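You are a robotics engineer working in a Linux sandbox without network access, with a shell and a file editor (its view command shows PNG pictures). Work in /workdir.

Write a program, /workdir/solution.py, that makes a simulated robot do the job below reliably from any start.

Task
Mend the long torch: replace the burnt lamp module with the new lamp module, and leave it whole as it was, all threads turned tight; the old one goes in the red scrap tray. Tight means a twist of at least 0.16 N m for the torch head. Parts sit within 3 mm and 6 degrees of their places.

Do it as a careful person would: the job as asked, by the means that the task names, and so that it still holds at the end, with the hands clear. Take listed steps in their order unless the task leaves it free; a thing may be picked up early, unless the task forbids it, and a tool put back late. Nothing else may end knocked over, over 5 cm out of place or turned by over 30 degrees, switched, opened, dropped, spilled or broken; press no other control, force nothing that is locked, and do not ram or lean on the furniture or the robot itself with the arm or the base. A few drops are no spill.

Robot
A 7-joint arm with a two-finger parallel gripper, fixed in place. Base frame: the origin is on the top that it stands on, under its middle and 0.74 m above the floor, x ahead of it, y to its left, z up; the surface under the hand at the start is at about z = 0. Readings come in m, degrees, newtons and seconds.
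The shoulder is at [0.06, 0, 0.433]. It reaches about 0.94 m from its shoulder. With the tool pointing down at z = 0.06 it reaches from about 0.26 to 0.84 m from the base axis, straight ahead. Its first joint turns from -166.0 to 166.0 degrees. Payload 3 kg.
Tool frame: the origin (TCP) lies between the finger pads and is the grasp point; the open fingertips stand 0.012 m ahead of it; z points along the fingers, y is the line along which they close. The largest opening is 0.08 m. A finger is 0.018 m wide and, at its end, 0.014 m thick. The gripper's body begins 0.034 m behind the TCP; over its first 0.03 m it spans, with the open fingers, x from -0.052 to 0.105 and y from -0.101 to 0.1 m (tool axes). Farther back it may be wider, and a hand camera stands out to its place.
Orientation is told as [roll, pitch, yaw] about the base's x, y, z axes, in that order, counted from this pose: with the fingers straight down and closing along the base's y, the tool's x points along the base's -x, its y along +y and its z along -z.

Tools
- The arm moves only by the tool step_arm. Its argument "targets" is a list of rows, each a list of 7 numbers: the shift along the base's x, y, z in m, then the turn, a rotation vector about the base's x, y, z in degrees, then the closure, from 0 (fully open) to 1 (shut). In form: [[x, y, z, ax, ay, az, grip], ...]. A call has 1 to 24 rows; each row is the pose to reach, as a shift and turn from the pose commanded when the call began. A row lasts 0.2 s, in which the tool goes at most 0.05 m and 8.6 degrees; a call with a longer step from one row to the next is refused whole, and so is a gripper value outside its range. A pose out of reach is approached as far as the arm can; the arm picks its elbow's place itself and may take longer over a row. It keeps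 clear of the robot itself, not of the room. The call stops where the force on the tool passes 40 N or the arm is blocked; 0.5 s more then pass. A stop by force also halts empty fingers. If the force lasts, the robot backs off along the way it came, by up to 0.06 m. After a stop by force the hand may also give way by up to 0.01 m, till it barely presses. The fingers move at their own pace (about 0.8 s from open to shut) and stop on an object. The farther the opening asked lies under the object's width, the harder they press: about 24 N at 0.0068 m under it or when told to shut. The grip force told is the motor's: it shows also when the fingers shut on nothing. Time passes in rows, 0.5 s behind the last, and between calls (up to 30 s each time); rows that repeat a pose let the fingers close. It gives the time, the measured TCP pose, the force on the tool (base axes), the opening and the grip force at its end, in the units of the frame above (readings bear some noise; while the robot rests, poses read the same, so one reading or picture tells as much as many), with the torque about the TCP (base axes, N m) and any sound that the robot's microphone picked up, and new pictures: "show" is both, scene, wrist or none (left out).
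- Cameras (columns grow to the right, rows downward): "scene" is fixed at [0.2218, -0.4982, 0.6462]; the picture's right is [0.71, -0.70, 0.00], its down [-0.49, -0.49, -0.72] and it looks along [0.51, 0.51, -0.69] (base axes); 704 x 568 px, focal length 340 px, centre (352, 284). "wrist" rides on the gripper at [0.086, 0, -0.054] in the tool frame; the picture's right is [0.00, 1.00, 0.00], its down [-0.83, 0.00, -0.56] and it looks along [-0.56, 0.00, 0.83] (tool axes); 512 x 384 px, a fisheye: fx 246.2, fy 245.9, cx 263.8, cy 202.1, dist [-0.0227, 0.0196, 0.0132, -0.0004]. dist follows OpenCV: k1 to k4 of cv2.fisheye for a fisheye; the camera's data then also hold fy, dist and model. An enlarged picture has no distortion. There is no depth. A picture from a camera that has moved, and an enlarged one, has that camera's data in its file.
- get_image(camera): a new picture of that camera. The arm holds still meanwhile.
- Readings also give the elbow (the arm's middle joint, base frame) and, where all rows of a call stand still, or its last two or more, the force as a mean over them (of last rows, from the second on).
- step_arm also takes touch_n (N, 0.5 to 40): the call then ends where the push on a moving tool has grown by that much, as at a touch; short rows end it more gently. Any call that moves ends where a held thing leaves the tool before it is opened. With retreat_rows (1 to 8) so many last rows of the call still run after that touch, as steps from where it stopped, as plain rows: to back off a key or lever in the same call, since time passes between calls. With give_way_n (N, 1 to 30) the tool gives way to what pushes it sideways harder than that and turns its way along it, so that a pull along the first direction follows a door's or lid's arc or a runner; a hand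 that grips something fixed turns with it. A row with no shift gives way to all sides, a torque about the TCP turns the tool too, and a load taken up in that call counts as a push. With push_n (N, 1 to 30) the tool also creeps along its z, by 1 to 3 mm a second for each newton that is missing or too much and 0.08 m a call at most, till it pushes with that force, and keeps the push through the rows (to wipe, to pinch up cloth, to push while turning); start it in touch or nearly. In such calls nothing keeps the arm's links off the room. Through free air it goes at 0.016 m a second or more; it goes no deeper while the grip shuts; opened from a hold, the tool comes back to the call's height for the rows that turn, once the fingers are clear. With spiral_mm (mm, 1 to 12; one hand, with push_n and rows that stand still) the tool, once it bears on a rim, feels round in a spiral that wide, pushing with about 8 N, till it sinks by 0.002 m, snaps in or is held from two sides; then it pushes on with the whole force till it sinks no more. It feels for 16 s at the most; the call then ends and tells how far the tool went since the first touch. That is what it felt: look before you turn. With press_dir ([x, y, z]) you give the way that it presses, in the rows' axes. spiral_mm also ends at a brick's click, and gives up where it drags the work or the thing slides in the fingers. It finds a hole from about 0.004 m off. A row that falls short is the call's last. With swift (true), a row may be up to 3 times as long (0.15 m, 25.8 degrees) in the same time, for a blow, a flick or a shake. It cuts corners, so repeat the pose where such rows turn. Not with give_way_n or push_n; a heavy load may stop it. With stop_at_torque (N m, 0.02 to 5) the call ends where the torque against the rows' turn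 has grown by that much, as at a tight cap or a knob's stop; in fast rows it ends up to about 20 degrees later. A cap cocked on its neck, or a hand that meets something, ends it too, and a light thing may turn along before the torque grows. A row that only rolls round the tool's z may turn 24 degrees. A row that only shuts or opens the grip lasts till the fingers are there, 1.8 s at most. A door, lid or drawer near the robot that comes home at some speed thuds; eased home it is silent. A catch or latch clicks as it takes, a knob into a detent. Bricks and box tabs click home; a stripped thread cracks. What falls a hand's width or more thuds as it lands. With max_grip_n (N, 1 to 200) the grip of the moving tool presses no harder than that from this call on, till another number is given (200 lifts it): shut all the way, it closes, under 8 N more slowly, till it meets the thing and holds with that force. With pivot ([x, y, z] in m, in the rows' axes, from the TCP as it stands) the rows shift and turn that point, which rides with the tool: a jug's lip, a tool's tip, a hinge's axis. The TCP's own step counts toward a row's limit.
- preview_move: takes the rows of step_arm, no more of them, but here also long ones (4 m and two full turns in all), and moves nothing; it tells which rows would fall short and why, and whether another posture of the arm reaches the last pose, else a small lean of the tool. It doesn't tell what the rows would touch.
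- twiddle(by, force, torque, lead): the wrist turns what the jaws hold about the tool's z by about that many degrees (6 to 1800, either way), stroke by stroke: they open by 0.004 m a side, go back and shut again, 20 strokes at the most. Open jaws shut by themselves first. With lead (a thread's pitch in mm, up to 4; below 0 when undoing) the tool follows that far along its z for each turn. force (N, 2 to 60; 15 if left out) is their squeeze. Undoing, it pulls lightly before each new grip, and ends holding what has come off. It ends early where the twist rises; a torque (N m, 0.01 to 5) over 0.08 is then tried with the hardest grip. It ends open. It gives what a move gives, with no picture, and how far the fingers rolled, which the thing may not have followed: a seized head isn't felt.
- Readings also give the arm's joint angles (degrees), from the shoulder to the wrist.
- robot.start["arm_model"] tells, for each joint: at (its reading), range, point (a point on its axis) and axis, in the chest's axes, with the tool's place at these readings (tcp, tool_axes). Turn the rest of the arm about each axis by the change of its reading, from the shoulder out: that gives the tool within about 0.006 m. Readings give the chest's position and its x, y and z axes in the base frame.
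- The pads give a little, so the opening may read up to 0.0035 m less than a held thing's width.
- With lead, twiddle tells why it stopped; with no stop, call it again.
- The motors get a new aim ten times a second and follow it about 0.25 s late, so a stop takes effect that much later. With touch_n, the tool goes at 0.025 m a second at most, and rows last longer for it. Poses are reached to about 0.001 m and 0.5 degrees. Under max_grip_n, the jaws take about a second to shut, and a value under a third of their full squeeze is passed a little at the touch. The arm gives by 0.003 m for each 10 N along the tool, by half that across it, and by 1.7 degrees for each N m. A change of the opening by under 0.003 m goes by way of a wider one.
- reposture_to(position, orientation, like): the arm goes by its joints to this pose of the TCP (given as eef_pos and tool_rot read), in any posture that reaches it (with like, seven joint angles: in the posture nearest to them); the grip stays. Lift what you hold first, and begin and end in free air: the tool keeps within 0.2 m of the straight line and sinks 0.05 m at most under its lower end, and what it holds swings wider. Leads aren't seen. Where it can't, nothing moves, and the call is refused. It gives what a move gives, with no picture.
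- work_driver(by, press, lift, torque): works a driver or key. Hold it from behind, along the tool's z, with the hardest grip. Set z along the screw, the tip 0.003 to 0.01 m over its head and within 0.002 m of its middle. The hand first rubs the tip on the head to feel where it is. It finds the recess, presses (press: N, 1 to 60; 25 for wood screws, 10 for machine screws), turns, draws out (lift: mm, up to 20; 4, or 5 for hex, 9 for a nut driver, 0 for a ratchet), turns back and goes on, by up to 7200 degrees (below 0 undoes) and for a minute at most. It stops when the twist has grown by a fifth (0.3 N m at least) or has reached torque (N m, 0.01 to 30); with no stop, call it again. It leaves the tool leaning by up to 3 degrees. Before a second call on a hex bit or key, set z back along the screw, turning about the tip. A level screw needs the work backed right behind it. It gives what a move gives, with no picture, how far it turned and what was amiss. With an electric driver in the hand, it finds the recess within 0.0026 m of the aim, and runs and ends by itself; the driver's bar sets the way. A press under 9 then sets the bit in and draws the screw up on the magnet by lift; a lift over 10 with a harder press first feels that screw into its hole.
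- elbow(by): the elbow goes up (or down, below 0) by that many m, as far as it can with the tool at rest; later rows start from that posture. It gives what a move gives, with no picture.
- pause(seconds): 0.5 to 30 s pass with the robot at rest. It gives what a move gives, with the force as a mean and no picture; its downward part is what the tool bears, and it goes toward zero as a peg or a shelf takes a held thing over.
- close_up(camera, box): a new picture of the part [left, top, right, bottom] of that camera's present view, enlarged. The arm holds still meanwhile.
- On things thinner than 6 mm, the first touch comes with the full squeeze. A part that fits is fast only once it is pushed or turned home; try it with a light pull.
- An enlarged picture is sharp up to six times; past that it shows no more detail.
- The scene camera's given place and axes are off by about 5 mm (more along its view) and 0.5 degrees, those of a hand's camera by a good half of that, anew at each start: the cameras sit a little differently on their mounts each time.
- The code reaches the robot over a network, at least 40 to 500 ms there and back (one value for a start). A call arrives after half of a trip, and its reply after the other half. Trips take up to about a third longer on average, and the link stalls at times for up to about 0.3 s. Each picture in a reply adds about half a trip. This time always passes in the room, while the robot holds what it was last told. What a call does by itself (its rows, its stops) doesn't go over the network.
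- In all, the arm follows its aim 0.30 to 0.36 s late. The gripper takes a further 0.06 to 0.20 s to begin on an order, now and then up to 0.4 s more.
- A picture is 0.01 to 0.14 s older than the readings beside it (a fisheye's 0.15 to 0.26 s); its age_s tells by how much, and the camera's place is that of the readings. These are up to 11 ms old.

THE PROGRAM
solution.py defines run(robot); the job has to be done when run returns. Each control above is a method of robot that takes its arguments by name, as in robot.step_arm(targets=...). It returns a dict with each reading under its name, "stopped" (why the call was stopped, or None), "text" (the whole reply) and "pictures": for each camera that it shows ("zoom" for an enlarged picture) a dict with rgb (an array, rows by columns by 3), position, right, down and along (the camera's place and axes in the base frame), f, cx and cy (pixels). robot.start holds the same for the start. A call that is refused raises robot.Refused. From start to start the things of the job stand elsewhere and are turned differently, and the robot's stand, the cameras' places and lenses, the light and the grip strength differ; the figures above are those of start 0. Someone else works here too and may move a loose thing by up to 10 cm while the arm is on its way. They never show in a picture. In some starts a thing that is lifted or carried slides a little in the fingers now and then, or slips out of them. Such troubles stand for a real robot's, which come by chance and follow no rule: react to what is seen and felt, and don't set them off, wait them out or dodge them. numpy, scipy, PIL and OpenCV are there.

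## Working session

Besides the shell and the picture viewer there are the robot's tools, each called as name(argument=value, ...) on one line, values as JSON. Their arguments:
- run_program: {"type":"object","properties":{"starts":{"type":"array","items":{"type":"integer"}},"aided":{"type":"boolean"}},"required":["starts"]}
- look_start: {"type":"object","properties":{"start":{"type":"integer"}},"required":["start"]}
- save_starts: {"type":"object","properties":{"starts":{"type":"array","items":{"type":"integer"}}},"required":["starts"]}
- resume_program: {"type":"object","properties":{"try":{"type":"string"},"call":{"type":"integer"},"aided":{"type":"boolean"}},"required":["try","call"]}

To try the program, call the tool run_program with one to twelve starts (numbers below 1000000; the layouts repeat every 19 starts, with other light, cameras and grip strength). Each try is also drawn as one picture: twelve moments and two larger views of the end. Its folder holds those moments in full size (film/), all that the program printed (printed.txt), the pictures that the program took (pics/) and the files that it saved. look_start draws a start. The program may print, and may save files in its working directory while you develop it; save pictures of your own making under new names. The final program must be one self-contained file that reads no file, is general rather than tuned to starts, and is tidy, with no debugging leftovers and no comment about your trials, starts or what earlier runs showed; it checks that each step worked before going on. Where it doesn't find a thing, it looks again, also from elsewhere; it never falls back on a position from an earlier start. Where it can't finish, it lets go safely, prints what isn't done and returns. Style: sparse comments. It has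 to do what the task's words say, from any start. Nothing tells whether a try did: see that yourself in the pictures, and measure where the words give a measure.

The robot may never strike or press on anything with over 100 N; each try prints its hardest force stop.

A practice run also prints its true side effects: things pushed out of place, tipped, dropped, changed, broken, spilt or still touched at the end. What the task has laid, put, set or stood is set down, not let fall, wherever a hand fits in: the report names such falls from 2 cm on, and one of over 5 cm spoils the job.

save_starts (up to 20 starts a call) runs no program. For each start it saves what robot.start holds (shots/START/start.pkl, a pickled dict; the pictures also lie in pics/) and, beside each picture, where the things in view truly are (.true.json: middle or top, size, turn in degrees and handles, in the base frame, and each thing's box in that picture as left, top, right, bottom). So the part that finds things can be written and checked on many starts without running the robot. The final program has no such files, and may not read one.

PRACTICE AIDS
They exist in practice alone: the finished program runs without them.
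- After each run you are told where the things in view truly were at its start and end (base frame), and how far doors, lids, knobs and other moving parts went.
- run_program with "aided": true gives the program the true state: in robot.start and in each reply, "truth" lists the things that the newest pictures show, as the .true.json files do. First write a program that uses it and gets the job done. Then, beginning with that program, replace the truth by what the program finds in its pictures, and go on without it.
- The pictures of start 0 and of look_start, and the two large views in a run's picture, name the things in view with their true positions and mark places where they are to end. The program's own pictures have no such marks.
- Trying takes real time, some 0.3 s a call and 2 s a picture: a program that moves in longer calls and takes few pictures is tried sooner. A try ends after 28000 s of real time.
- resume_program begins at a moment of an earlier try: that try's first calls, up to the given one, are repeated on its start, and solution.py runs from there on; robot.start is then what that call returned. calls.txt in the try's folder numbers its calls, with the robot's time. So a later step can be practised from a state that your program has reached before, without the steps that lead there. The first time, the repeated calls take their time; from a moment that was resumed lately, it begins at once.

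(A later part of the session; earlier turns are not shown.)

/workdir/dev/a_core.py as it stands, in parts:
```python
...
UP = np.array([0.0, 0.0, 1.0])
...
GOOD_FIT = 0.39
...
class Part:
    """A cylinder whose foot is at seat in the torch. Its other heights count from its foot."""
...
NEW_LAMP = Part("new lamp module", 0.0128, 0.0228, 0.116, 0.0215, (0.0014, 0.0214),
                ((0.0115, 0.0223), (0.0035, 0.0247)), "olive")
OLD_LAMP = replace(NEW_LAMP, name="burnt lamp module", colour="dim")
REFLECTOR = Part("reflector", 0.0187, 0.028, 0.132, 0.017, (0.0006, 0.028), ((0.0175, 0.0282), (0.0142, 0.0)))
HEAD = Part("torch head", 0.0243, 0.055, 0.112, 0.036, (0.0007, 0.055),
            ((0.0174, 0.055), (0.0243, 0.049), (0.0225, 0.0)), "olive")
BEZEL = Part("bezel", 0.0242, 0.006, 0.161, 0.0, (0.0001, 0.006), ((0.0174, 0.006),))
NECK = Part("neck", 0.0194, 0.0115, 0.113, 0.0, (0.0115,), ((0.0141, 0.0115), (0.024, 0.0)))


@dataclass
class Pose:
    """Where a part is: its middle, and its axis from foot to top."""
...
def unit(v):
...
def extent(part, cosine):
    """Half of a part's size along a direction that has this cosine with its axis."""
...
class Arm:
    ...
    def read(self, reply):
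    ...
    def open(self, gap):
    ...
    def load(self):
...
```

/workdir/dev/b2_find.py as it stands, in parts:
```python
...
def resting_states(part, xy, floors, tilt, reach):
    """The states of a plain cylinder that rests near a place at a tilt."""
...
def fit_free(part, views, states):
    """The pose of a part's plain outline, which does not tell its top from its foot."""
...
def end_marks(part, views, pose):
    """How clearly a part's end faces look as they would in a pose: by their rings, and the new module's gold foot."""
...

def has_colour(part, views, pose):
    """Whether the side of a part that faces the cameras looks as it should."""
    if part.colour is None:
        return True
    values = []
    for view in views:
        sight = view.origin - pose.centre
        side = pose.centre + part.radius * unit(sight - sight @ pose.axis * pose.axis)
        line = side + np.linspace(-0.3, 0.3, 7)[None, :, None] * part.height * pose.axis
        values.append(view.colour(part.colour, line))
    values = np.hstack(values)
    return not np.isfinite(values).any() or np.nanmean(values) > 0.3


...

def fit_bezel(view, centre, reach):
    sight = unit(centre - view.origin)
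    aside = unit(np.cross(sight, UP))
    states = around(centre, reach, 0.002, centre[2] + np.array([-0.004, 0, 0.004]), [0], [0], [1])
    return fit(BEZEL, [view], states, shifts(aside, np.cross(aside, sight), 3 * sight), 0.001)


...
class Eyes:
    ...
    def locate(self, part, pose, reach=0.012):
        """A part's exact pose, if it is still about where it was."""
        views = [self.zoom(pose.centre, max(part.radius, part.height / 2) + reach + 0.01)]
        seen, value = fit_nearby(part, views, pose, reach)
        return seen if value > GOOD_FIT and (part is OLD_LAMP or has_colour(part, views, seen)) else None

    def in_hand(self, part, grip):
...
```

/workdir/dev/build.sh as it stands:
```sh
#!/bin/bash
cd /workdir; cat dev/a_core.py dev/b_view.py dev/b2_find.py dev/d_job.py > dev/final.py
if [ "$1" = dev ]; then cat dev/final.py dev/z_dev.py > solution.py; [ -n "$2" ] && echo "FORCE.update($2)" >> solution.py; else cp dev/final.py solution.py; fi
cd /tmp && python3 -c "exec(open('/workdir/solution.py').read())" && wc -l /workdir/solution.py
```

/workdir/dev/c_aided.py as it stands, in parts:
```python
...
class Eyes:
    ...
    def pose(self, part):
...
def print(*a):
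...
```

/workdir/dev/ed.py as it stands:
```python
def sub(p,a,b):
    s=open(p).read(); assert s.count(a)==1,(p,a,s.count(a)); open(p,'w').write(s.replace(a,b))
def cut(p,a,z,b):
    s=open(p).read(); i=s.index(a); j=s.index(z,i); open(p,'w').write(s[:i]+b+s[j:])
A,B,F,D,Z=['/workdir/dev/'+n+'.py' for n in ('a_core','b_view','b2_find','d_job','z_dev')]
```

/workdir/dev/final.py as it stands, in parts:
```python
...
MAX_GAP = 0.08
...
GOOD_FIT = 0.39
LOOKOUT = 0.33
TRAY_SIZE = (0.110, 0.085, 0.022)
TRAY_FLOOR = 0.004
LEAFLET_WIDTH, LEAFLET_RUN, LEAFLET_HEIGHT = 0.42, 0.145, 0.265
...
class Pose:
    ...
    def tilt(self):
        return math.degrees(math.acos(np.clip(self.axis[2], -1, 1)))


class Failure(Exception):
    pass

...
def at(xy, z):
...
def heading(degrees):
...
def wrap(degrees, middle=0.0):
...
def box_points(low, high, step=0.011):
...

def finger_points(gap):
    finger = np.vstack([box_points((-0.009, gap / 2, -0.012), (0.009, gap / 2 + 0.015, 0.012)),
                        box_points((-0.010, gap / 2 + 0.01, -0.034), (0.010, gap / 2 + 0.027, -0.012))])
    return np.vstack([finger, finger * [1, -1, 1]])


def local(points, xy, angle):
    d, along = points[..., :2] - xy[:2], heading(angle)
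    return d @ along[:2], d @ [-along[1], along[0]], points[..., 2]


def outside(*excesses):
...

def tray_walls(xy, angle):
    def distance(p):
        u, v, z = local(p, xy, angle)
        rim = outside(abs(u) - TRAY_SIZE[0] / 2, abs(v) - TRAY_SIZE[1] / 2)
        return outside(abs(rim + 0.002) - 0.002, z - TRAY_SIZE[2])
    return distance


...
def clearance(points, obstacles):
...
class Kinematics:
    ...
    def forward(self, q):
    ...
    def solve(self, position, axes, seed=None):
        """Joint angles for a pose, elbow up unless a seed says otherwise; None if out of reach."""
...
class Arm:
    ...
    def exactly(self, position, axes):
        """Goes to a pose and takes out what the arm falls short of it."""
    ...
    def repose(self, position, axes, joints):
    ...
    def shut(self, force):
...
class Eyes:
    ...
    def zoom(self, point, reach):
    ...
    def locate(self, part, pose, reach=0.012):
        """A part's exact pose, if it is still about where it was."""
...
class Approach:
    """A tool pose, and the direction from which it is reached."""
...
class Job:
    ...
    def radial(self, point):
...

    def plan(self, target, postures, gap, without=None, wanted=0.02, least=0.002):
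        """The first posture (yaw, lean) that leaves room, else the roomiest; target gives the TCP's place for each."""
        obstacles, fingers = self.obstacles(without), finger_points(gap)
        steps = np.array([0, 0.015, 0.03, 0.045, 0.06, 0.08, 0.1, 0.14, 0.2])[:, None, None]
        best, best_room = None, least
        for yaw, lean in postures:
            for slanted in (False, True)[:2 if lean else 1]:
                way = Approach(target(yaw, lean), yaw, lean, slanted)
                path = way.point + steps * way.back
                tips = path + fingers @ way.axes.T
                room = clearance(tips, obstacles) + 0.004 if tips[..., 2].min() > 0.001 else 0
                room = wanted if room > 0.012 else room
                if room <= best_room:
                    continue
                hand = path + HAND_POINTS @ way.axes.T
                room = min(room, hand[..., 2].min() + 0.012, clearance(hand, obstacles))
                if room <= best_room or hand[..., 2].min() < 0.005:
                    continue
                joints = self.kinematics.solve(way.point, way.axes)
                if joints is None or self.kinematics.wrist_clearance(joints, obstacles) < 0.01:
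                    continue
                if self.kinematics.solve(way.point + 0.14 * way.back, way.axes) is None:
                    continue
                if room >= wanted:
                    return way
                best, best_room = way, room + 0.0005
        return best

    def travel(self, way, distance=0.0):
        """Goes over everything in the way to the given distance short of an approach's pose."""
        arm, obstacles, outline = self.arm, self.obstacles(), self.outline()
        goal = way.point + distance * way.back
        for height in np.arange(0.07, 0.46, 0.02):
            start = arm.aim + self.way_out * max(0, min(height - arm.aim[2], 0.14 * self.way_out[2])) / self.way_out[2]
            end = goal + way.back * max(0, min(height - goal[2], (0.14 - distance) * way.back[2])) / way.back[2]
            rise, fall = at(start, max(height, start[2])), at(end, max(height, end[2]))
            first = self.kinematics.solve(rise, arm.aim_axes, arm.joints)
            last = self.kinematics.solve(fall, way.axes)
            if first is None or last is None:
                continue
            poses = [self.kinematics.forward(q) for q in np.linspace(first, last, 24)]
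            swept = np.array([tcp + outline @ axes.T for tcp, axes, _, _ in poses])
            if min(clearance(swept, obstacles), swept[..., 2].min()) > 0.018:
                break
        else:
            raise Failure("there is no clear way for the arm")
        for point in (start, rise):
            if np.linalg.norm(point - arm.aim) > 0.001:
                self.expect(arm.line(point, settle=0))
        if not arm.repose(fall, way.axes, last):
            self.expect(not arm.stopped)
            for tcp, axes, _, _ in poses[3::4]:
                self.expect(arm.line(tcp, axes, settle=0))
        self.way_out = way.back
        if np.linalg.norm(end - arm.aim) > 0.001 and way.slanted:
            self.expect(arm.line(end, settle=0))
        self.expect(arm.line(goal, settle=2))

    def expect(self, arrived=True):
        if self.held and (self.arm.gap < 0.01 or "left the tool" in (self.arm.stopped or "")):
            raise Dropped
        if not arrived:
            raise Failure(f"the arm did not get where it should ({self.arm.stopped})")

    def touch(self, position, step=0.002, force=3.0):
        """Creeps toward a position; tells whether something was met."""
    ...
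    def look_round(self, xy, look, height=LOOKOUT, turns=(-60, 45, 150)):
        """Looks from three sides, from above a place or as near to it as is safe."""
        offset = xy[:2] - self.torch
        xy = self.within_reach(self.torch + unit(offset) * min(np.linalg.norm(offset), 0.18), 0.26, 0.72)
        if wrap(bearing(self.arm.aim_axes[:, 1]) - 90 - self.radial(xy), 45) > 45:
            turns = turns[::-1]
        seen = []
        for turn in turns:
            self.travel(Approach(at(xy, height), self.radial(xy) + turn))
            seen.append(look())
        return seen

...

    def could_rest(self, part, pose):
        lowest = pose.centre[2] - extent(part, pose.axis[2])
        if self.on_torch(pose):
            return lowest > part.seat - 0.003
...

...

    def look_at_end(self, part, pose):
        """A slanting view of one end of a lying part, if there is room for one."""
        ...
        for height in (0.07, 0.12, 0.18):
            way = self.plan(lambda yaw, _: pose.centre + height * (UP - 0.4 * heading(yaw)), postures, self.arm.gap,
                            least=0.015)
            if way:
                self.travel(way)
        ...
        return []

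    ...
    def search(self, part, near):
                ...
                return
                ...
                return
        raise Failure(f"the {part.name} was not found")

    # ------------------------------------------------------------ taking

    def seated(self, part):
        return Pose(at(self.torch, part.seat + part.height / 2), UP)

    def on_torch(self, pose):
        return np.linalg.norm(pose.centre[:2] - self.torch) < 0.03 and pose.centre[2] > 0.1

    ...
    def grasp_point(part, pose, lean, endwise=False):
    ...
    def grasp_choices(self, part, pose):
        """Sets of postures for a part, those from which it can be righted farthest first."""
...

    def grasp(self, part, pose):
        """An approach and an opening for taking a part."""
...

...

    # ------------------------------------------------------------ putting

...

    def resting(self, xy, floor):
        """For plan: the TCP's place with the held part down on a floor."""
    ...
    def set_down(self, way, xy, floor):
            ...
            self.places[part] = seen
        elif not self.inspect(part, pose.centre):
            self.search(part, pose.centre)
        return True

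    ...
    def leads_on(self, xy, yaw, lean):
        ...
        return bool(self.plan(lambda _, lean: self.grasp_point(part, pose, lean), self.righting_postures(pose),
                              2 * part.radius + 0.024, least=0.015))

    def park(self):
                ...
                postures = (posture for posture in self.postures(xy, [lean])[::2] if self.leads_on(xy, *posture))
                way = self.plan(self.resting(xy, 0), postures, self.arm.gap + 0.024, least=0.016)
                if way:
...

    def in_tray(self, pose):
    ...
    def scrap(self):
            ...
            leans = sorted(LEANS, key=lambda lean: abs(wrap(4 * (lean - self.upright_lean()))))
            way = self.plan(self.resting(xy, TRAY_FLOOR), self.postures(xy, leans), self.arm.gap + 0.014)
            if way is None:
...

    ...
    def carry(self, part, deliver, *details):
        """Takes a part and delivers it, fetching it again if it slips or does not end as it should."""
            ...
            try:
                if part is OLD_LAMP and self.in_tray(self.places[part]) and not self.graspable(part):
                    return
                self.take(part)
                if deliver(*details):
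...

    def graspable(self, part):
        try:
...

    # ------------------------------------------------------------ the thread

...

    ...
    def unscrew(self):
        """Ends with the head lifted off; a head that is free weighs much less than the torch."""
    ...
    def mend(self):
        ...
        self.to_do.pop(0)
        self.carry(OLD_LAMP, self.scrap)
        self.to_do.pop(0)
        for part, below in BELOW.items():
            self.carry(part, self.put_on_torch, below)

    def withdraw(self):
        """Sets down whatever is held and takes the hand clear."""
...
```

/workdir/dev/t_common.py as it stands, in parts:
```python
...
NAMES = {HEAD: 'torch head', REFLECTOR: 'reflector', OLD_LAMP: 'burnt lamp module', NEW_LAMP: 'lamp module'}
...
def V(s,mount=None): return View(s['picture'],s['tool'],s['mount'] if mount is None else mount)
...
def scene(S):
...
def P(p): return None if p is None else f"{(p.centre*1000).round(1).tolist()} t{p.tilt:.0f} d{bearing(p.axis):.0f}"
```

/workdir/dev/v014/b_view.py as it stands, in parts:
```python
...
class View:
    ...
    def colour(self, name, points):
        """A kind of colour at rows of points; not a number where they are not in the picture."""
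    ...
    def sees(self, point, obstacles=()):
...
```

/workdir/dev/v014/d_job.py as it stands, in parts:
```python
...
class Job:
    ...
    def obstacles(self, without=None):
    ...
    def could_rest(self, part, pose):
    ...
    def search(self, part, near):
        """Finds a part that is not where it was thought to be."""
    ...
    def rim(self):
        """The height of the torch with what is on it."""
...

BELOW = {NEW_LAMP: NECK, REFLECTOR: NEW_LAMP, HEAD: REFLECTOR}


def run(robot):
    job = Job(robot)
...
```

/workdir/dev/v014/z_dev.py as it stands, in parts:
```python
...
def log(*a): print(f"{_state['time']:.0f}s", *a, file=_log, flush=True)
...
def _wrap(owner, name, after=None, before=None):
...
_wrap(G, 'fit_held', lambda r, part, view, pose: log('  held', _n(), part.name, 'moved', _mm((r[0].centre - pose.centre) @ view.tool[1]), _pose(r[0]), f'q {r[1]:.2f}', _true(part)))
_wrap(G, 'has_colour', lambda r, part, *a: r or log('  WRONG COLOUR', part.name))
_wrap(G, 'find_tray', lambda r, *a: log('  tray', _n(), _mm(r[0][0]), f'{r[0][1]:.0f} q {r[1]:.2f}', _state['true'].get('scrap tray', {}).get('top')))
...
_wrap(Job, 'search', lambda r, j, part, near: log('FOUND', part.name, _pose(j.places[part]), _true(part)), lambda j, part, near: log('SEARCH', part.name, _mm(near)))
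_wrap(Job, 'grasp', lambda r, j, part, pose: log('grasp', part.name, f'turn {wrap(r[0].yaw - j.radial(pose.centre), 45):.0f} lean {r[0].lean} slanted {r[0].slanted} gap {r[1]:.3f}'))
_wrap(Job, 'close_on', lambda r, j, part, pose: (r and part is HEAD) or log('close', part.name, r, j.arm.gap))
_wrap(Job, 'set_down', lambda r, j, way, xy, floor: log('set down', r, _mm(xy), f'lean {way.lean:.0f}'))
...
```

```bash
cd /workdir; python3 - <<'E'
exec(open('/workdir/dev/ed.py').read())
cut(F,'def has_colour(','def fit_bezel(','''def colour_share(part, views, pose):
    """How much of a part's side has its colour; all of it, if there is no telling."""
    values = [np.nan]
    for view in views:
        sight = unit(view.origin - pose.centre)
        if part.colour and abs(sight @ pose.axis) < 0.99:
            side = pose.centre + part.radius * unit(sight - sight @ pose.axis * pose.axis)
            line = side + np.linspace(-0.3, 0.3, 7)[None, :, None] * part.height * pose.axis
            values.extend(view.colour(part.colour, line)[0])
    return float(np.nanmean(values)) if np.isfinite(values).any() else 1.0


def settled(part, pose, floor):
    """A pose without the small errors of a part that rests squarely on its floor."""
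    if abs(pose.axis[2]) > 0.99:
        axis = np.sign(pose.axis[2]) * UP
    elif abs(pose.axis[2]) < 0.1:
        axis = unit(pose.axis * [1, 1, 0])
    else:
        return pose
    error = pose.centre[2] - extent(part, axis[2]) - floor
    return Pose(pose.centre - (error if error < 0.003 else 0) * UP, axis)


''')
sub(F,'''        return seen if value > GOOD_FIT and (part is OLD_LAMP or has_colour(part, views, seen)) else None
''','''        if value < GOOD_FIT or (part is not OLD_LAMP and colour_share(part, views, seen) < 0.3):
            return None
        flipped = Pose(seen.centre, -seen.axis)
        if part in BELOW and end_marks(part, views, flipped) > end_marks(part, views, seen) + 0.25:
            return flipped
        return seen
''')
sub(A,'''NECK = Part("neck", 0.0194, 0.0115, 0.113, 0.0, (0.0115,), ((0.0141, 0.0115), (0.024, 0.0)))
''','''NECK = Part("neck", 0.0194, 0.0115, 0.113, 0.0, (0.0115,), ((0.0141, 0.0115), (0.024, 0.0)))
BELOW = {NEW_LAMP: NECK, REFLECTOR: NEW_LAMP, HEAD: REFLECTOR}
''')
sub(D,'''BELOW = {NEW_LAMP: NECK, REFLECTOR: NEW_LAMP, HEAD: REFLECTOR}


''','')
E
cat > dev/t_mo.py <<'E'
exec(open('/workdir/dev/t_common.py').read())
import re
for run in sys.argv[1:]:
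    try: S=load(run)
    except Exception: continue
    j,W=scene(S); part=NEW_LAMP; seen=0
    byname={p.name:p for p in NAMES}; last=None; todo=[]
    for l in open(f'/workdir/runs/{run}/log.txt'):
        m=re.search(r'SEARCH (.*?) \[',l) or re.search(r'close (.*?) True',l) or re.search(r'held #\d+ (.*?) moved',l)
        if m: part=byname[m[1]]
        m=re.search(r'free #(\d+)',l)
        if m and int(m[1])!=last and S[int(m[1])]['tag']=='inspect': last=int(m[1]); todo.append((last,part))
    done=[]
    for i,part in todo:
        s=S[i]; pt=s['args'][0]
        if any(p is part and np.linalg.norm(pt-x)<0.004 for p,x in done): continue
        done.append((part,pt))
        j.places={p:Pose(np.array(s['true'][n]['centre']),UP) for p,n in NAMES.items() if p is not part and n in s['true']}
        idx=[k for k in range(i-4,i+1) if S[k]['tag']=='inspect' and len(S[k]['args'])>1 and np.allclose(S[k]['args'][0],pt)]
        Z=[V(S[k]) for k in idx]; Z=[z for z in Z if z.sees(pt,j.obstacles())]
        if len(Z)<2: continue
        floors=np.arange(part.seat,j.rim()+0.005,0.005) if pt[2]>0.1 else (0,0.006); t0=time.time()
        fits=[fit_free(part,Z,st) for t in (0,20,45,70,90) for st in np.array_split(resting_states(part,pt,floors,t,0.012),1+(t==90))]
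        raw=max(q for p,q in fits)
        fits=[(p,q,colour_share(part,Z,p)) for p,q in fits if j.could_rest(part,p)]
        fits=[f for f in fits if f[2]>0.3]
        p,q,c=max(fits,key=lambda f:f[1],default=(None,0,0)); t=s['true'][NAMES[part]]
        there=np.linalg.norm(np.array(t['centre'])-pt)<0.03
        mk=[round(float(end_marks(part,Z,x)),2) for x in (p,Pose(p.centre,-p.axis))] if p else None
        if there or q>0.3: print(run[1:3]+'/'+run[9:],i,part.name[:9],'THERE' if there else 'no   ',len(Z),f'raw {raw:.2f} q {q:.2f} col {c:.2f}',P(p),mk,t['centre'],t.get('tilt'),t.get('yaw'),flush=True)
E
cd runs; (python3 ../dev/t_mo.py 019_* > /tmp/mo1.txt 2>&1 &) ; python3 ../dev/t_mo.py 012_* 013_* > /tmp/mo2.txt 2>&1; sleep 20; cat /tmp/mo1.txt /tmp/mo2.txt
```

```text
19/115 13 new lamp  THERE 3 raw 0.64 q 0.64 col 1.00 [668.5, 268.7, 8.7] t3 d27 [0.42, -0.5] [0.669, 0.269, 0.012] 0 -159.0
19/120 13 new lamp  THERE 3 raw 0.64 q 0.64 col 1.00 [446.4, 248.0, 9.7] t1 d-174 [0.45, -0.5] [0.446, 0.248, 0.012] 0 -48.0
19/120 20 torch hea THERE 3 raw 0.65 q 0.65 col 0.85 [354.7, 234.3, 25.1] t90 d116 [0.09, 0.21] [0.355, 0.234, 0.025] 90 27.0
19/120 35 burnt lam THERE 3 raw 0.65 q 0.65 col 1.00 [430.6, 321.0, 132.8] t54 d179 [0.26, 0.0] [0.43, 0.321, 0.133] 55 11.0
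19/120 49 new lamp  THERE 3 raw 0.61 q 0.61 col 1.00 [517.4, 278.6, 9.8] t3 d179 [0.33, -0.5] [0.518, 0.279, 0.012] 0 -44.0
19/120 61 reflector THERE 3 raw 0.55 q 0.55 col 1.00 [614.7, 302.0, 13.2] t1 d-40 [0.48, 0.21] [0.615, 0.302, 0.014] 0 73.0
19/121 13 new lamp  THERE 3 raw 0.60 q 0.60 col 1.00 [615.2, -149.4, 10.7] t4 d110 [0.3, -0.5] [0.615, -0.15, 0.012] 0 52.0
19/121 25 reflector THERE 3 raw 0.70 q 0.70 col 1.00 [293.1, 19.6, 14.1] t1 d174 [-0.07, 0.5] [0.293, 0.02, 0.014] 180 74.0
19/121 33 reflector THERE 3 raw 0.22 q 0.22 col 1.00 [375.1, 64.0, 24.5] t19 d-148 [-0.1, -0.23] [0.377, 0.064, 0.019] 90 -20.0
19/121 39 reflector THERE 3 raw 0.27 q 0.26 col 1.00 [384.4, 59.7, 26.1] t94 d70 [-0.13, -0.14] [0.377, 0.064, 0.019] 90 -20.0
19/121 56 reflector THERE 3 raw 0.51 q 0.51 col 1.00 [377.0, 63.6, 19.6] t90 d70 [0.03, 0.05] [0.377, 0.064, 0.019] 90 -20.0
19/121 72 reflector THERE 3 raw 0.21 q 0.21 col 1.00 [373.1, 61.4, 22.5] t16 d149 [-0.07, -0.19] [0.377, 0.064, 0.019] 90 -20.0
19/122 13 new lamp  THERE 3 raw 0.64 q 0.64 col 1.00 [73.7, -284.0, 8.8] t2 d59 [0.4, -0.5] [0.074, -0.284, 0.012] 0 -173.0
19/122 29 burnt lam THERE 3 raw 0.66 q 0.66 col 1.00 [240.2, -385.8, 14.9] t1 d83 [0.21, 0.0] [0.24, -0.386, 0.016] 0 -91.0
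19/123 13 new lamp  THERE 3 raw 0.63 q 0.63 col 1.00 [456.2, 300.7, 9.7] t1 d-136 [0.38, -0.5] [0.456, 0.301, 0.012] 0 18.0
19/123 30 new lamp  THERE 3 raw 0.60 q 0.60 col 0.99 [391.9, 230.3, 135.4] t0 d176 [0.55, -0.5] [0.392, 0.23, 0.136] 0 15.0
19/123 39 reflector THERE 3 raw 0.52 q 0.52 col 1.00 [384.3, 219.7, 144.4] t2 d-168 [0.28, 0.07] [0.385, 0.219, 0.146] 0 -131.0
19/123 54 torch hea THERE 3 raw 0.59 q 0.59 col 0.98 [388.7, 90.7, 24.3] t91 d92 [0.2, 0.02] [0.389, 0.091, 0.025] 90 3.0
19/123 63 torch hea THERE 3 raw 0.56 q 0.56 col 0.98 [377.1, 43.2, 24.4] t90 d141 [0.26, -0.05] [0.377, 0.044, 0.025] 90 51.0
19/123 76 torch hea THERE 3 raw 0.74 q 0.74 col 1.00 [379.1, 97.6, 26.0] t0 d-134 [0.6, -0.22] [0.379, 0.097, 0.028] 0 -28.0
19/124 19 new lamp  THERE 3 raw 0.63 q 0.63 col 1.00 [282.0, 387.3, 9.7] t3 d106 [0.36, -0.5] [0.282, 0.387, 0.012] 0 12.0
19/124 38 burnt lam THERE 3 raw 0.71 q 0.71 col 1.00 [331.4, 303.9, 12.8] t0 d72 [-0.04, 0.0] [0.331, 0.304, 0.012] 180 -170.0
19/124 45 burnt lam THERE 3 raw 0.62 q 0.62 col 1.00 [467.3, 297.0, 16.6] t1 d123 [0.0, 0.0] [0.467, 0.297, 0.016] 180 -122.0
19/124 55 new lamp  THERE 3 raw 0.59 q 0.59 col 1.00 [267.7, 439.4, 9.9] t1 d-83 [-0.13, 0.33] [0.268, 0.44, 0.012] 180 -14.0
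19/125 13 new lamp  THERE 3 raw 0.53 q 0.53 col 0.67 [483.4, -89.1, 10.7] t4 d159 [0.3, -0.5] [0.483, -0.089, 0.012] 0 177.0
19/125 23 torch hea THERE 3 raw 0.62 q 0.62 col 0.49 [197.5, -305.1, 24.2] t90 d152 [0.05, 0.15] [0.197, -0.305, 0.025] 90 62.0
19/125 50 reflector THERE 3 raw 0.61 q 0.61 col 1.00 [481.6, -355.1, 12.8] t3 d-50 [0.46, 0.22] [0.482, -0.356, 0.014] 0 -117.0
19/126 13 new lamp  THERE 3 raw 0.62 q 0.62 col 1.00 [281.0, -388.5, 8.8] t4 d135 [0.24, -0.5] [0.281, -0.388, 0.012] 0 156.0
19/127 27 new lamp  THERE 3 raw 0.63 q 0.63 col 1.00 [369.0, 402.4, 10.2] t2 d-152 [0.38, -0.5] [0.369, 0.403, 0.012] 0 -80.0
19/127 43 burnt lam THERE 3 raw 0.50 q 0.00 col 0.00 None None [0.4, 0.13, 0.017] 90 112.0
19/127 46 burnt lam THERE 3 raw 0.49 q 0.00 col 0.00 None None [0.4, 0.13, 0.017] 90 112.0
19/127 49 burnt lam THERE 3 raw 0.26 q 0.23 col 0.74 [435.7, 142.8, 23.4] t60 d21 [-0.06, 0.0] [0.4, 0.13, 0.017] 90 112.0
19/129 13 new lamp  THERE 3 raw 0.60 q 0.60 col 1.00 [663.5, 335.4, 10.9] t3 d-12 [0.31, -0.5] [0.663, 0.335, 0.012] 0 60.0
19/129 20 torch hea THERE 3 raw 0.61 q 0.61 col 0.90 [638.9, 142.8, 25.8] t90 d96 [0.06, 0.17] [0.639, 0.143, 0.025] 90 6.0
19/129 29 torch hea THERE 3 raw 0.74 q 0.74 col 1.00 [566.6, 148.8, 27.4] t0 d163 [0.62, -0.24] [0.566, 0.149, 0.028] 0 35.0
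19/129 51 new lamp  THERE 3 raw 0.53 q 0.53 col 0.90 [592.8, 177.8, 16.2] t54 d69 [0.32, -0.48] [0.593, 0.178, 0.017] 49 -1.0
19/129 63 new lamp  no    2 raw 0.50 q 0.50 col 0.99 [173.6, 237.1, 12.4] t11 d155 [0.11, -0.49] [0.593, 0.178, 0.017] 49 -1.0
19/132 13 new lamp  THERE 3 raw 0.63 q 0.63 col 1.00 [455.1, 307.7, 9.9] t2 d-148 [0.36, -0.5] [0.455, 0.308, 0.012] 0 -101.0
19/132 28 reflector THERE 3 raw 0.57 q 0.57 col 1.00 [309.5, 316.4, 13.7] t1 d126 [0.47, 0.26] [0.309, 0.316, 0.014] 0 -29.0
19/132 47 burnt lam THERE 3 raw 0.62 q 0.62 col 1.00 [453.7, 183.4, 10.5] t1 d162 [0.16, 0.0] [0.454, 0.183, 0.012] 0 30.0
19/132 71 torch hea THERE 3 raw 0.41 q 0.41 col 0.97 [350.3, 59.4, 23.8] t87 d99 [-0.09, 0.07] [0.35, 0.065, 0.025] 90 9.0
19/132 81 torch hea THERE 3 raw 0.37 q 0.37 col 0.96 [504.4, 288.2, 23.5] t89 d147 [-0.08, 0.03] [0.499, 0.291, 0.025] 90 57.0
19/132 87 torch hea THERE 3 raw 0.57 q 0.57 col 0.95 [499.9, 291.0, 24.4] t90 d147 [0.18, 0.12] [0.499, 0.291, 0.025] 90 57.0
19/2001 13 new lamp  THERE 3 raw 0.57 q 0.57 col 1.00 [446.1, 247.9, 8.7] t2 d159 [0.38, -0.5] [0.446, 0.248, 0.012] 0 -48.0
12/39 13 new lamp  THERE 3 raw 0.64 q 0.64 col 1.00 [668.7, 268.2, 9.1] t2 d32 [0.43, -0.5] [0.669, 0.269, 0.012] 0 -159.0
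12/42 13 new lamp  THERE 3 raw 0.61 q 0.61 col 1.00 [546.4, -133.3, 8.7] t3 d57 [0.37, -0.5] [0.546, -0.133, 0.012] 0 -171.0
12/42 17 torch hea no    3 raw 0.59 q 0.59 col 1.00 [356.7, -45.3, 143.8] t1 d56 [0.51, -0.22] [0.356, -0.045, 0.144] 0 20.0
12/42 30 reflector THERE 2 raw 0.59 q 0.59 col 1.00 [355.7, -483.9, 12.5] t1 d-175 [0.03, 0.24] [0.356, -0.484, 0.014] 180 14.0
12/42 54 reflector THERE 2 raw 0.58 q 0.58 col 1.00 [355.9, -485.7, 11.2] t1 d-97 [-0.04, 0.25] [0.356, -0.484, 0.014] 180 14.0
12/48 13 new lamp  THERE 3 raw 0.62 q 0.62 col 1.00 [281.9, 387.3, 9.9] t3 d103 [0.36, -0.5] [0.282, 0.387, 0.012] 0 12.0
12/48 33 new lamp  THERE 3 raw 0.60 q 0.60 col 1.00 [361.9, 372.4, 9.3] t3 d80 [0.38, -0.5] [0.362, 0.372, 0.012] 0 15.0
12/48 45 reflector THERE 3 raw 0.64 q 0.64 col 1.00 [101.1, 342.5, 13.4] t1 d169 [0.51, 0.28] [0.101, 0.343, 0.014] 0 41.0
12/50 13 new lamp  THERE 3 raw 0.60 q 0.60 col 1.00 [281.3, -388.0, 9.5] t4 d121 [0.27, -0.5] [0.281, -0.388, 0.012] 0 156.0
12/50 41 reflector THERE 3 raw 0.61 q 0.61 col 1.00 [317.1, -157.9, 13.4] t1 d81 [0.51, 0.3] [0.317, -0.158, 0.014] 0 60.0
12/51 13 new lamp  THERE 3 raw 0.61 q 0.61 col 1.00 [369.0, 402.5, 10.6] t2 d-171 [0.38, -0.5] [0.369, 0.403, 0.012] 0 -80.0
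12/51 40 reflector THERE 3 raw 0.59 q 0.59 col 1.00 [493.4, 319.4, 13.3] t1 d7 [0.49, 0.22] [0.494, 0.319, 0.014] 0 -9.0
12/60 13 new lamp  THERE 3 raw 0.65 q 0.65 col 1.00 [651.2, 361.9, 9.8] t5 d-4 [0.35, -0.5] [0.651, 0.362, 0.012] 0 -55.0
12/60 38 reflector THERE 3 raw 0.50 q 0.21 col 1.00 [518.8, 295.1, 25.8] t81 d-66 [-0.12, -0.17] [0.516, 0.296, 0.014] 0 -29.0
12/61 13 new lamp  THERE 3 raw 0.62 q 0.62 col 1.00 [546.4, -133.5, 10.8] t3 d-32 [0.35, -0.5] [0.546, -0.133, 0.012] 0 -171.0
12/61 33 new lamp  THERE 3 raw 0.60 q 0.60 col 1.00 [416.6, -139.1, 12.2] t0 d-79 [-0.2, 0.5] [0.417, -0.139, 0.012] 180 57.0
12/61 45 reflector THERE 3 raw 0.60 q 0.60 col 1.00 [486.7, -269.9, 14.5] t2 d-62 [0.43, 0.17] [0.487, -0.271, 0.014] 0 -65.0
12/62 13 new lamp  THERE 3 raw 0.60 q 0.60 col 1.00 [106.0, 334.6, 10.6] t2 d30 [0.37, -0.5] [0.106, 0.335, 0.012] 0 78.0
12/62 38 reflector THERE 3 raw 0.61 q 0.61 col 1.00 [26.4, 535.0, 14.1] t1 d134 [0.41, 0.25] [0.026, 0.535, 0.014] 0 60.0
12/63 13 new lamp  THERE 3 raw 0.60 q 0.60 col 1.00 [446.2, 247.8, 10.3] t2 d-143 [0.37, -0.5] [0.446, 0.248, 0.012] 0 -48.0
12/63 25 reflector THERE 3 raw 0.73 q 0.73 col 1.00 [445.0, 129.1, 14.0] t1 d-144 [-0.1, 0.42] [0.445, 0.129, 0.014] 180 -47.0
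12/63 53 reflector THERE 3 raw 0.74 q 0.74 col 1.00 [445.5, 129.2, 12.4] t1 d-166 [-0.14, 0.41] [0.445, 0.129, 0.014] 180 -47.0
12/64 13 new lamp  THERE 3 raw 0.61 q 0.61 col 1.00 [614.7, -149.6, 8.8] t3 d155 [0.29, -0.5] [0.615, -0.15, 0.012] 0 52.0
12/64 20 torch hea THERE 3 raw 0.56 q 0.56 col 1.00 [469.1, -147.8, 24.5] t90 d96 [0.18, 0.13] [0.469, -0.147, 0.025] 90 7.0
12/64 32 torch hea THERE 3 raw 0.60 q 0.60 col 1.00 [403.1, -92.9, 24.3] t90 d36 [0.22, -0.05] [0.404, -0.093, 0.025] 90 -53.0
12/64 41 torch hea THERE 3 raw 0.63 q 0.63 col 0.97 [354.7, -149.0, 25.3] t89 d28 [0.11, 0.1] [0.355, -0.149, 0.025] 90 -62.0
12/64 68 reflector THERE 3 raw 0.60 q 0.60 col 1.00 [410.7, 57.3, 14.0] t1 d131 [0.52, 0.24] [0.411, 0.057, 0.014] 0 -61.0
12/64 115 reflector THERE 3 raw 0.61 q 0.61 col 1.00 [410.9, 57.3, 13.5] t2 d117 [0.54, 0.25] [0.411, 0.057, 0.014] 0 -61.0
12/65 13 new lamp  THERE 3 raw 0.64 q 0.64 col 1.00 [73.8, -283.8, 10.4] t2 d64 [0.4, -0.5] [0.074, -0.284, 0.012] 0 -173.0
12/65 26 burnt lam THERE 3 raw 0.73 q 0.73 col 1.00 [220.1, -283.9, 132.6] t40 d50 [0.3, 0.0] [0.221, -0.283, 0.133] 40 -80.0
12/65 73 burnt lam no    2 raw 0.47 q 0.34 col 1.00 [191.1, 173.2, 14.9] t18 d29 [-0.15, 0.0] [0.221, -0.283, 0.133] 40 -80.0
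12/66 13 new lamp  THERE 3 raw 0.62 q 0.62 col 1.00 [456.1, 301.0, 11.1] t3 d-63 [0.34, -0.5] [0.456, 0.301, 0.012] 0 18.0
12/66 33 new lamp  THERE 3 raw 0.62 q 0.62 col 1.00 [459.0, 299.2, 10.7] t2 d-78 [0.37, -0.5] [0.459, 0.3, 0.012] 0 33.0
12/66 40 new lamp  THERE 3 raw 0.45 q 0.45 col 1.00 [439.8, 267.5, 13.5] t90 d164 [-0.14, 0.29] [0.441, 0.267, 0.013] 90 74.0
12/66 55 new lamp  THERE 3 raw 0.48 q 0.48 col 0.92 [439.7, 267.2, 12.4] t90 d164 [-0.13, 0.29] [0.441, 0.267, 0.013] 90 74.0
12/66 68 new lamp  THERE 3 raw 0.47 q 0.47 col 0.85 [439.5, 267.5, 13.4] t89 d164 [-0.11, 0.3] [0.441, 0.267, 0.013] 90 74.0
12/66 101 new lamp  THERE 3 raw 0.48 q 0.48 col 0.51 [439.9, 267.3, 12.8] t90 d164 [-0.13, 0.28] [0.441, 0.267, 0.013] 90 74.0
13/42 13 new lamp  THERE 3 raw 0.61 q 0.61 col 1.00 [546.3, -133.4, 10.4] t3 d7 [0.38, -0.5] [0.546, -0.133, 0.012] 0 -171.0
13/42 25 reflector THERE 3 raw 0.58 q 0.58 col 1.00 [485.8, -270.1, 11.1] t3 d-151 [0.33, 0.24] [0.486, -0.27, 0.014] 0 -75.0
13/42 33 reflector THERE 3 raw 0.62 q 0.62 col 1.00 [500.6, -285.9, 12.8] t1 d-95 [0.36, 0.17] [0.501, -0.286, 0.014] 0 -79.0
13/42 42 burnt lam THERE 3 raw 0.71 q 0.71 col 1.00 [359.3, -32.3, 135.8] t0 d162 [0.31, 0.0] [0.359, -0.032, 0.136] 0 -35.0
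13/48 13 new lamp  THERE 3 raw 0.63 q 0.63 col 1.00 [281.7, 387.3, 8.9] t3 d89 [0.36, -0.5] [0.282, 0.387, 0.012] 0 12.0
13/50 13 new lamp  THERE 3 raw 0.59 q 0.59 col 1.00 [281.3, -387.8, 9.8] t3 d73 [0.28, -0.5] [0.281, -0.388, 0.012] 0 156.0
13/50 35 new lamp  THERE 3 raw 0.58 q 0.58 col 1.00 [223.1, -395.2, 8.3] t3 d137 [0.27, -0.5] [0.223, -0.395, 0.012] 0 161.0
13/51 13 new lamp  THERE 3 raw 0.61 q 0.61 col 1.00 [369.5, 402.6, 9.9] t2 d-24 [0.34, -0.5] [0.369, 0.403, 0.012] 0 -80.0
13/60 13 new lamp  THERE 3 raw 0.63 q 0.63 col 1.00 [651.2, 362.4, 8.9] t2 d35 [0.43, -0.5] [0.651, 0.362, 0.012] 0 -55.0
13/60 25 reflector THERE 3 raw 0.56 q 0.56 col 1.00 [540.9, 285.8, 19.0] t90 d157 [0.03, 0.02] [0.541, 0.286, 0.019] 90 67.0
13/61 13 new lamp  THERE 3 raw 0.62 q 0.62 col 1.00 [546.6, -133.6, 9.7] t3 d-1 [0.37, -0.5] [0.546, -0.133, 0.012] 0 -171.0
13/61 36 new lamp  THERE 3 raw 0.50 q 0.50 col 1.00 [436.6, -124.7, 13.3] t91 d38 [-0.26, 0.22] [0.436, -0.125, 0.013] 90 128.0
13/61 45 new lamp  THERE 3 raw 0.47 q 0.47 col 0.83 [575.8, -171.8, 12.8] t92 d15 [-0.25, 0.31] [0.575, -0.172, 0.013] 90 106.0
13/63 13 new lamp  THERE 3 raw 0.61 q 0.61 col 1.00 [446.2, 248.1, 9.2] t3 d-123 [0.34, -0.5] [0.446, 0.248, 0.012] 0 -48.0
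13/63 25 reflector THERE 3 raw 0.55 q 0.55 col 1.00 [538.7, 167.1, 13.4] t0 d-30 [0.51, 0.13] [0.539, 0.167, 0.014] 0 14.0
13/64 13 new lamp  THERE 3 raw 0.59 q 0.59 col 1.00 [615.0, -149.5, 8.8] t4 d128 [0.25, -0.5] [0.615, -0.15, 0.012] 0 52.0
13/64 20 torch hea THERE 3 raw 0.55 q 0.55 col 1.00 [569.7, -191.2, 24.3] t91 d62 [0.21, 0.06] [0.57, -0.191, 0.025] 90 -29.0
13/64 29 torch hea THERE 3 raw 0.59 q 0.59 col 1.00 [384.6, 62.3, 23.2] t91 d67 [0.33, -0.06] [0.385, 0.063, 0.024] 90 -23.0
13/64 65 reflector THERE 3 raw 0.57 q 0.57 col 1.00 [354.0, 138.8, 13.5] t3 d131 [0.48, 0.14] [0.353, 0.139, 0.014] 0 12.0
13/65 13 new lamp  THERE 3 raw 0.64 q 0.64 col 1.00 [73.5, -283.7, 10.5] t2 d99 [0.4, -0.5] [0.074, -0.284, 0.012] 0 -173.0
13/65 20 torch hea THERE 3 raw 0.63 q 0.63 col 0.80 [279.5, -178.7, 24.6] t91 d120 [0.31, -0.04] [0.279, -0.178, 0.025] 90 -150.0
13/65 29 torch hea THERE 3 raw 0.63 q 0.63 col 0.98 [84.2, -444.6, 24.2] t89 d124 [0.08, 0.11] [0.084, -0.444, 0.025] 90 34.0
13/65 47 burnt lam THERE 3 raw 0.45 q 0.45 col 0.85 [41.2, -197.8, 13.5] t93 d135 [0.0, 0.12] [0.041, -0.196, 0.013] 90 -134.0
13/66 13 new lamp  THERE 3 raw 0.63 q 0.63 col 1.00 [456.1, 300.9, 9.1] t1 d-129 [0.39, -0.5] [0.456, 0.301, 0.012] 0 18.0
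13/66 20 torch hea THERE 3 raw 0.74 q 0.74 col 1.00 [394.4, 103.0, 26.6] t0 d-135 [0.64, -0.24] [0.394, 0.103, 0.028] 0 -19.0
13/66 44 new lamp  THERE 3 raw 0.45 q 0.45 col 0.92 [517.5, 339.0, 12.0] t90 d72 [-0.26, 0.19] [0.517, 0.338, 0.013] 90 162.0
13/71 13 new lamp  THERE 3 raw 0.62 q 0.62 col 1.00 [428.5, 192.4, 9.8] t1 d-80 [0.46, -0.5] [0.428, 0.192, 0.012] 0 65.0
13/73 13 new lamp  THERE 3 raw 0.62 q 0.62 col 1.00 [268.1, -618.5, 11.2] t1 d-139 [0.47, -0.5] [0.268, -0.619, 0.012] 0 -78.0
```

```bash
cd /workdir; python3 - <<'E'
exec(open('/workdir/dev/ed.py').read())
# --- B: fingers and tray walls
cut(A,'def finger_points(','def local(','''def finger_points(gap, slack=0.0):
    """Points of the room that the fingers take, from a gap to one that is wider by some slack."""
    inner, wide = gap / 2, (gap + slack) / 2
    finger = np.vstack([box_points((-0.009, inner, -0.012), (0.009, wide + 0.015, 0.012), 0.006),
                        box_points((-0.010, wide + 0.01, -0.034), (0.010, wide + 0.027, -0.012))])
    return np.vstack([finger, finger * [1, -1, 1]])


''')
sub(A,'''def tray_walls(xy, angle):
    def distance(p):
        u, v, z = local(p, xy, angle)
        rim = outside(abs(u) - TRAY_SIZE[0] / 2, abs(v) - TRAY_SIZE[1] / 2)
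        return outside(abs(rim + 0.002) - 0.002, z - TRAY_SIZE[2])
''','''def tray_walls(xy, angle):
    """The walls with a margin, for they are thin and the tray is light."""
    def distance(p):
        u, v, z = local(p, xy, angle)
        rim = outside(abs(u) - TRAY_SIZE[0] / 2, abs(v) - TRAY_SIZE[1] / 2)
        return outside(abs(rim + 0.002) - 0.006, z - TRAY_SIZE[2] - 0.003)
''')
sub(A,'LOOKOUT = 0.33\n','LOOKOUT = 0.33\nBODY_RADIUS = 0.18\n')

sub(D,'''    def plan(self, target, postures, gap, without=None, wanted=0.02, least=0.002):
        """The first posture (yaw, lean) that leaves room, else the roomiest; target gives the TCP's place for each."""
        obstacles, fingers = self.obstacles(without), finger_points(gap)
''','''    def plan(self, target, postures, fingers, without=None, wanted=0.02, least=0.002):
        """The first posture (yaw, lean) that leaves room, else the roomiest; target gives the TCP's place for each."""
        obstacles = self.obstacles(without)
''')
sub(D,'''                if room <= best_room or hand[..., 2].min() < 0.005:
                    continue
''','''                from_body = np.linalg.norm((hand - self.kinematics.shoulder)[..., :2], axis=-1).min()
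                if room <= best_room or hand[..., 2].min() < 0.005 or from_body < BODY_RADIUS:
                    continue
''')
sub(D,'''            way = self.plan(lambda yaw, _: pose.centre + height * (UP - 0.4 * heading(yaw)), postures, self.arm.gap,
                            least=0.015)''','''            way = self.plan(lambda yaw, _: pose.centre + height * (UP - 0.4 * heading(yaw)), postures,
                            finger_points(self.arm.gap), least=0.015)''')
sub(D,'''                              2 * part.radius + 0.024, least=0.015))''','''                              finger_points(2 * part.radius, 0.024), least=0.015))''')
sub(D,'postures, self.arm.gap + 0.024, least=0.016)','postures, finger_points(self.arm.gap, 0.024), least=0.016)')
sub(D,'''            way = self.plan(self.resting(xy, TRAY_FLOOR), self.postures(xy, leans), self.arm.gap + 0.014)''',
'''            way = self.plan(self.resting(xy, TRAY_FLOOR), self.postures(xy, leans), finger_points(self.arm.gap, 0.014))''')

# --- C: travel
cut(D,'    def travel(self','    def expect(','''    def routes(self, way, distance):
        """Ways from here to a distance short of an approach's pose, the lowest first, each with its clearance."""
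        arm, obstacles, outline = self.arm, self.obstacles(), self.outline()
        goal = way.point + distance * way.back
        for height in np.arange(0.07, 0.46, 0.02):
            start = arm.aim + self.way_out * max(0, min(height - arm.aim[2], 0.14 * self.way_out[2])) / self.way_out[2]
            end = goal + way.back * max(0, min(height - goal[2], (0.14 - distance) * way.back[2])) / way.back[2]
            rise, fall = at(start, max(height, start[2])), at(end, max(height, end[2]))
            first = self.kinematics.solve(rise, arm.aim_axes, arm.joints)
            last = self.kinematics.solve(fall, way.axes)
            if first is not None and last is not None:
                poses = [self.kinematics.forward(q)[:2] for q in np.linspace(first, last, 24)]
                swept = np.array([tcp + outline @ axes.T for tcp, axes in poses])
                yield min(clearance(swept, obstacles), swept[..., 2].min()), (start, rise, fall, end, goal), poses, last

    def travel(self, way, distance=0.0):
        """Goes over everything in the way to the given distance short of an approach's pose."""
        arm = self.arm
        route = next((route for least in (0.018, 0.01, 0.002) for route in self.routes(way, distance)
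                      if route[0] > least), None)
        if route is None:
            raise Failure("there is no clear way for the arm")
        _, (start, rise, fall, end, goal), poses, joints = route
        for point in (start, rise):
            if np.linalg.norm(point - arm.aim) > 0.001:
                self.expect(arm.line(point, settle=0))
        if not arm.repose(fall, way.axes, joints):
            self.expect(not arm.stopped)
            for pose in poses[3::4]:
                self.expect(arm.line(*pose, settle=0))
        self.way_out = way.back
        if np.linalg.norm(end - arm.aim) > 0.001 and way.slanted:
            self.expect(arm.line(end, settle=0))
        self.expect(arm.line(goal, settle=2))

''')
sub(D,'min(np.linalg.norm(offset), 0.18), 0.26, 0.72)','min(np.linalg.norm(offset), 0.18), 0.295, 0.72)')

# --- G, I
cut(D,'    def could_rest(self','    def look_at_end(','''    def floor(self, part, pose):
        return part.seat if self.on_torch(pose) else TRAY_FLOOR if self.in_tray(pose) else 0.0

    def could_rest(self, part, pose):
        lowest = pose.centre[2] - extent(part, pose.axis[2])
        if self.on_torch(pose):
            return lowest > part.seat - 0.003
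        return -0.004 < lowest < 0.014 and clearance(pose.centre, self.obstacles()) > 0.002

    def make_out(self, part, views, xy, floors):
        """The plain outline of a part that rests near a place, or None."""
        *slanting, lying = (resting_states(part, xy, floors, tilt, 0.012) for tilt in (0, 20, 45, 70, 90))
        fits = [fit_free(part, views, states) for states in slanting + np.array_split(lying, 2)]
        fits = [(pose, value) for pose, value in fits
                if self.could_rest(part, pose) and colour_share(part, views, pose) > 0.3]
        pose, value = max(fits, key=lambda found: found[1], default=(None, 0))
        return pose if value > GOOD_FIT else None

    def inspect(self, part, xy, floors=(0.0, 0.006)):
        """Notes how a part rests near a place; tells whether it is there."""
        point, obstacles = at(xy, floors[0] + part.radius), self.obstacles()
        views = self.look_round(xy, lambda: self.eyes.zoom(point, part.height / 2 + 0.035), LOOKOUT - 0.02)
        views = [view for view in views if view.sees(point, obstacles)]
        pose = self.make_out(part, views, xy, floors) if len(views) > 1 else None
        if pose is None:
            return False
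        if pose.tilt > 45 and part is not OLD_LAMP:
            self.places[part] = pose
            views += self.look_at_end(part, pose)
            pose, _ = fit_free(part, views, np.r_[pose.centre, pose.axis][None])
        both = (settled(part, Pose(pose.centre, sign * pose.axis), self.floor(part, pose)) for sign in (1, -1))
        self.places[part] = max(both, key=lambda either: end_marks(part, views, either))
        return True

''')
sub(D,'''        raise Failure(f"the {part.name} was not found")

''','''        raise Failure(f"the {part.name} was not found")

    def find_again(self, part, pose):
        """Looks closely at where a part should be, and then elsewhere."""
        self.places.pop(part, None)
        if self.on_torch(pose) or not self.inspect(part, pose.centre):
            self.search(part, pose.centre)

''')

# --- grasp, take
cut(D,'    def grasp(self','    # ------------------------------------------------------------ putting','''    def grasp(self, part, pose, failed=()):
        """An approach, unlike those that have failed, and an opening for taking a part."""
        def untried(yaw, lean):
            return all(abs(wrap(yaw - way.yaw)) > 14 or abs(lean - way.lean) > 5 for way in failed)

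        slack = 0.016 if part.radius < 0.015 else 0.024
        if pose.tilt == 0 and self.on_torch(pose):
            return Approach(self.grasp_point(part, pose, 0), self.radial(pose.centre) + 30), 2 * part.radius + slack
        for least, slack in ((0.006, slack), (0.001, 0.011)):
            for postures, endwise in self.grasp_choices(part, pose):
                width = part.height + 0.004 if endwise else 2 * part.radius
                way = self.plan(lambda _, lean: self.grasp_point(part, pose, lean, endwise),
                                [posture for posture in postures if untried(*posture)], finger_points(width, slack),
                                without=part, least=least)
                if way:
                    return way, min(width + slack, MAX_GAP)
        raise Failure(f"the hand does not fit round the {part.name}")

    def close_on(self, part, pose):
        """Shuts the jaws; tells whether the part is between them."""
        arm = self.arm
        arm.shut(40)
        axis = pose.axis @ arm.axes
        endwise = abs(axis[1]) > 0.7
        axis = unit(axis * ([0, 1, 0] if endwise else [1, 0, 1]))
        if not -0.005 < arm.gap - 2 * extent(part, axis[1]) < (0.004 if endwise else 0.0015):
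            return False
        self.held, self.grip = part, Pose((pose.centre - arm.position) @ arm.axes * [1, 0, 1], axis)
        self.places.pop(part, None)
        return True

    def take(self, part):
        arm, failed, confirmed = self.arm, [], False
        for _ in range(10):
            pose = self.places[part]
            if part is HEAD and self.on_torch(pose) and pose.centre[2] < self.seated(HEAD).centre[2] + 0.007:
                return self.unscrew()
            way, gap = self.grasp(part, pose, failed)
            self.travel(way, 0.06)
            arm.open(gap)
            seen = self.eyes.locate(part, pose) or (pose if confirmed else None)
            if seen is None:
                self.find_again(part, pose)
                confirmed = self.places[part].near(pose)
                continue
            self.places[part], confirmed = seen, False
            if not seen.near(pose):
                continue
            way.point = way.point + (seen.centre - pose.centre) * [1, 1, 0]
            if not self.touch(way.point + 0.003 * way.back, 0.004) and arm.exactly(way.point, way.axes):
                if self.close_on(part, seen):
                    self.expect(arm.line(way.point + 0.012 * UP, step=0.004, settle=0))
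                    self.expect(arm.line(arm.aim + 0.028 * way.back, step=0.01, settle=0))
                    return
                arm.open(gap)
            failed.append(way)
            self.expect(arm.line(way.point + 0.06 * way.back))
        raise Failure(f"the {part.name} could not be grasped")

''')
sub(A,'''        return math.degrees(math.acos(np.clip(self.axis[2], -1, 1)))
''','''        return math.degrees(math.acos(np.clip(self.axis[2], -1, 1)))

    def near(self, other):
        return np.linalg.norm(self.centre - other.centre) < 0.004 and self.axis @ other.axis > 0.99
''')
sub(D,'''        elif not self.inspect(part, pose.centre):
            self.search(part, pose.centre)
''','''        else:
            self.find_again(part, pose)
''')
sub(D,'''                if part is OLD_LAMP and self.in_tray(self.places[part]) and not self.graspable(part):
                    return
''','')
cut(D,'    def graspable(self','    # ------------------------------------------------------------ the thread','')
sub(D,'''        self.carry(OLD_LAMP, self.scrap)
''','''        try:
            self.carry(OLD_LAMP, self.scrap)
        except Failure:
            if OLD_LAMP not in self.places or not self.in_tray(self.places[OLD_LAMP]):
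                raise
''')
sub(Z,"_wrap(G, 'has_colour', lambda r, part, *a: r or log('  WRONG COLOUR', part.name))","_wrap(G, 'colour_share', lambda r, part, *a: r > 0.3 or log('  WRONG COLOUR', part.name))")
sub(Z,"lambda r, j, part, pose: log('grasp'","lambda r, j, part, pose, *a: log('grasp'")
sub(Z,"(r and part is HEAD) or log('close'","log('close'")
E
dev/build.sh dev; awk 'length>120' dev/final.py
```

```text
1606 /workdir/solution.py
```

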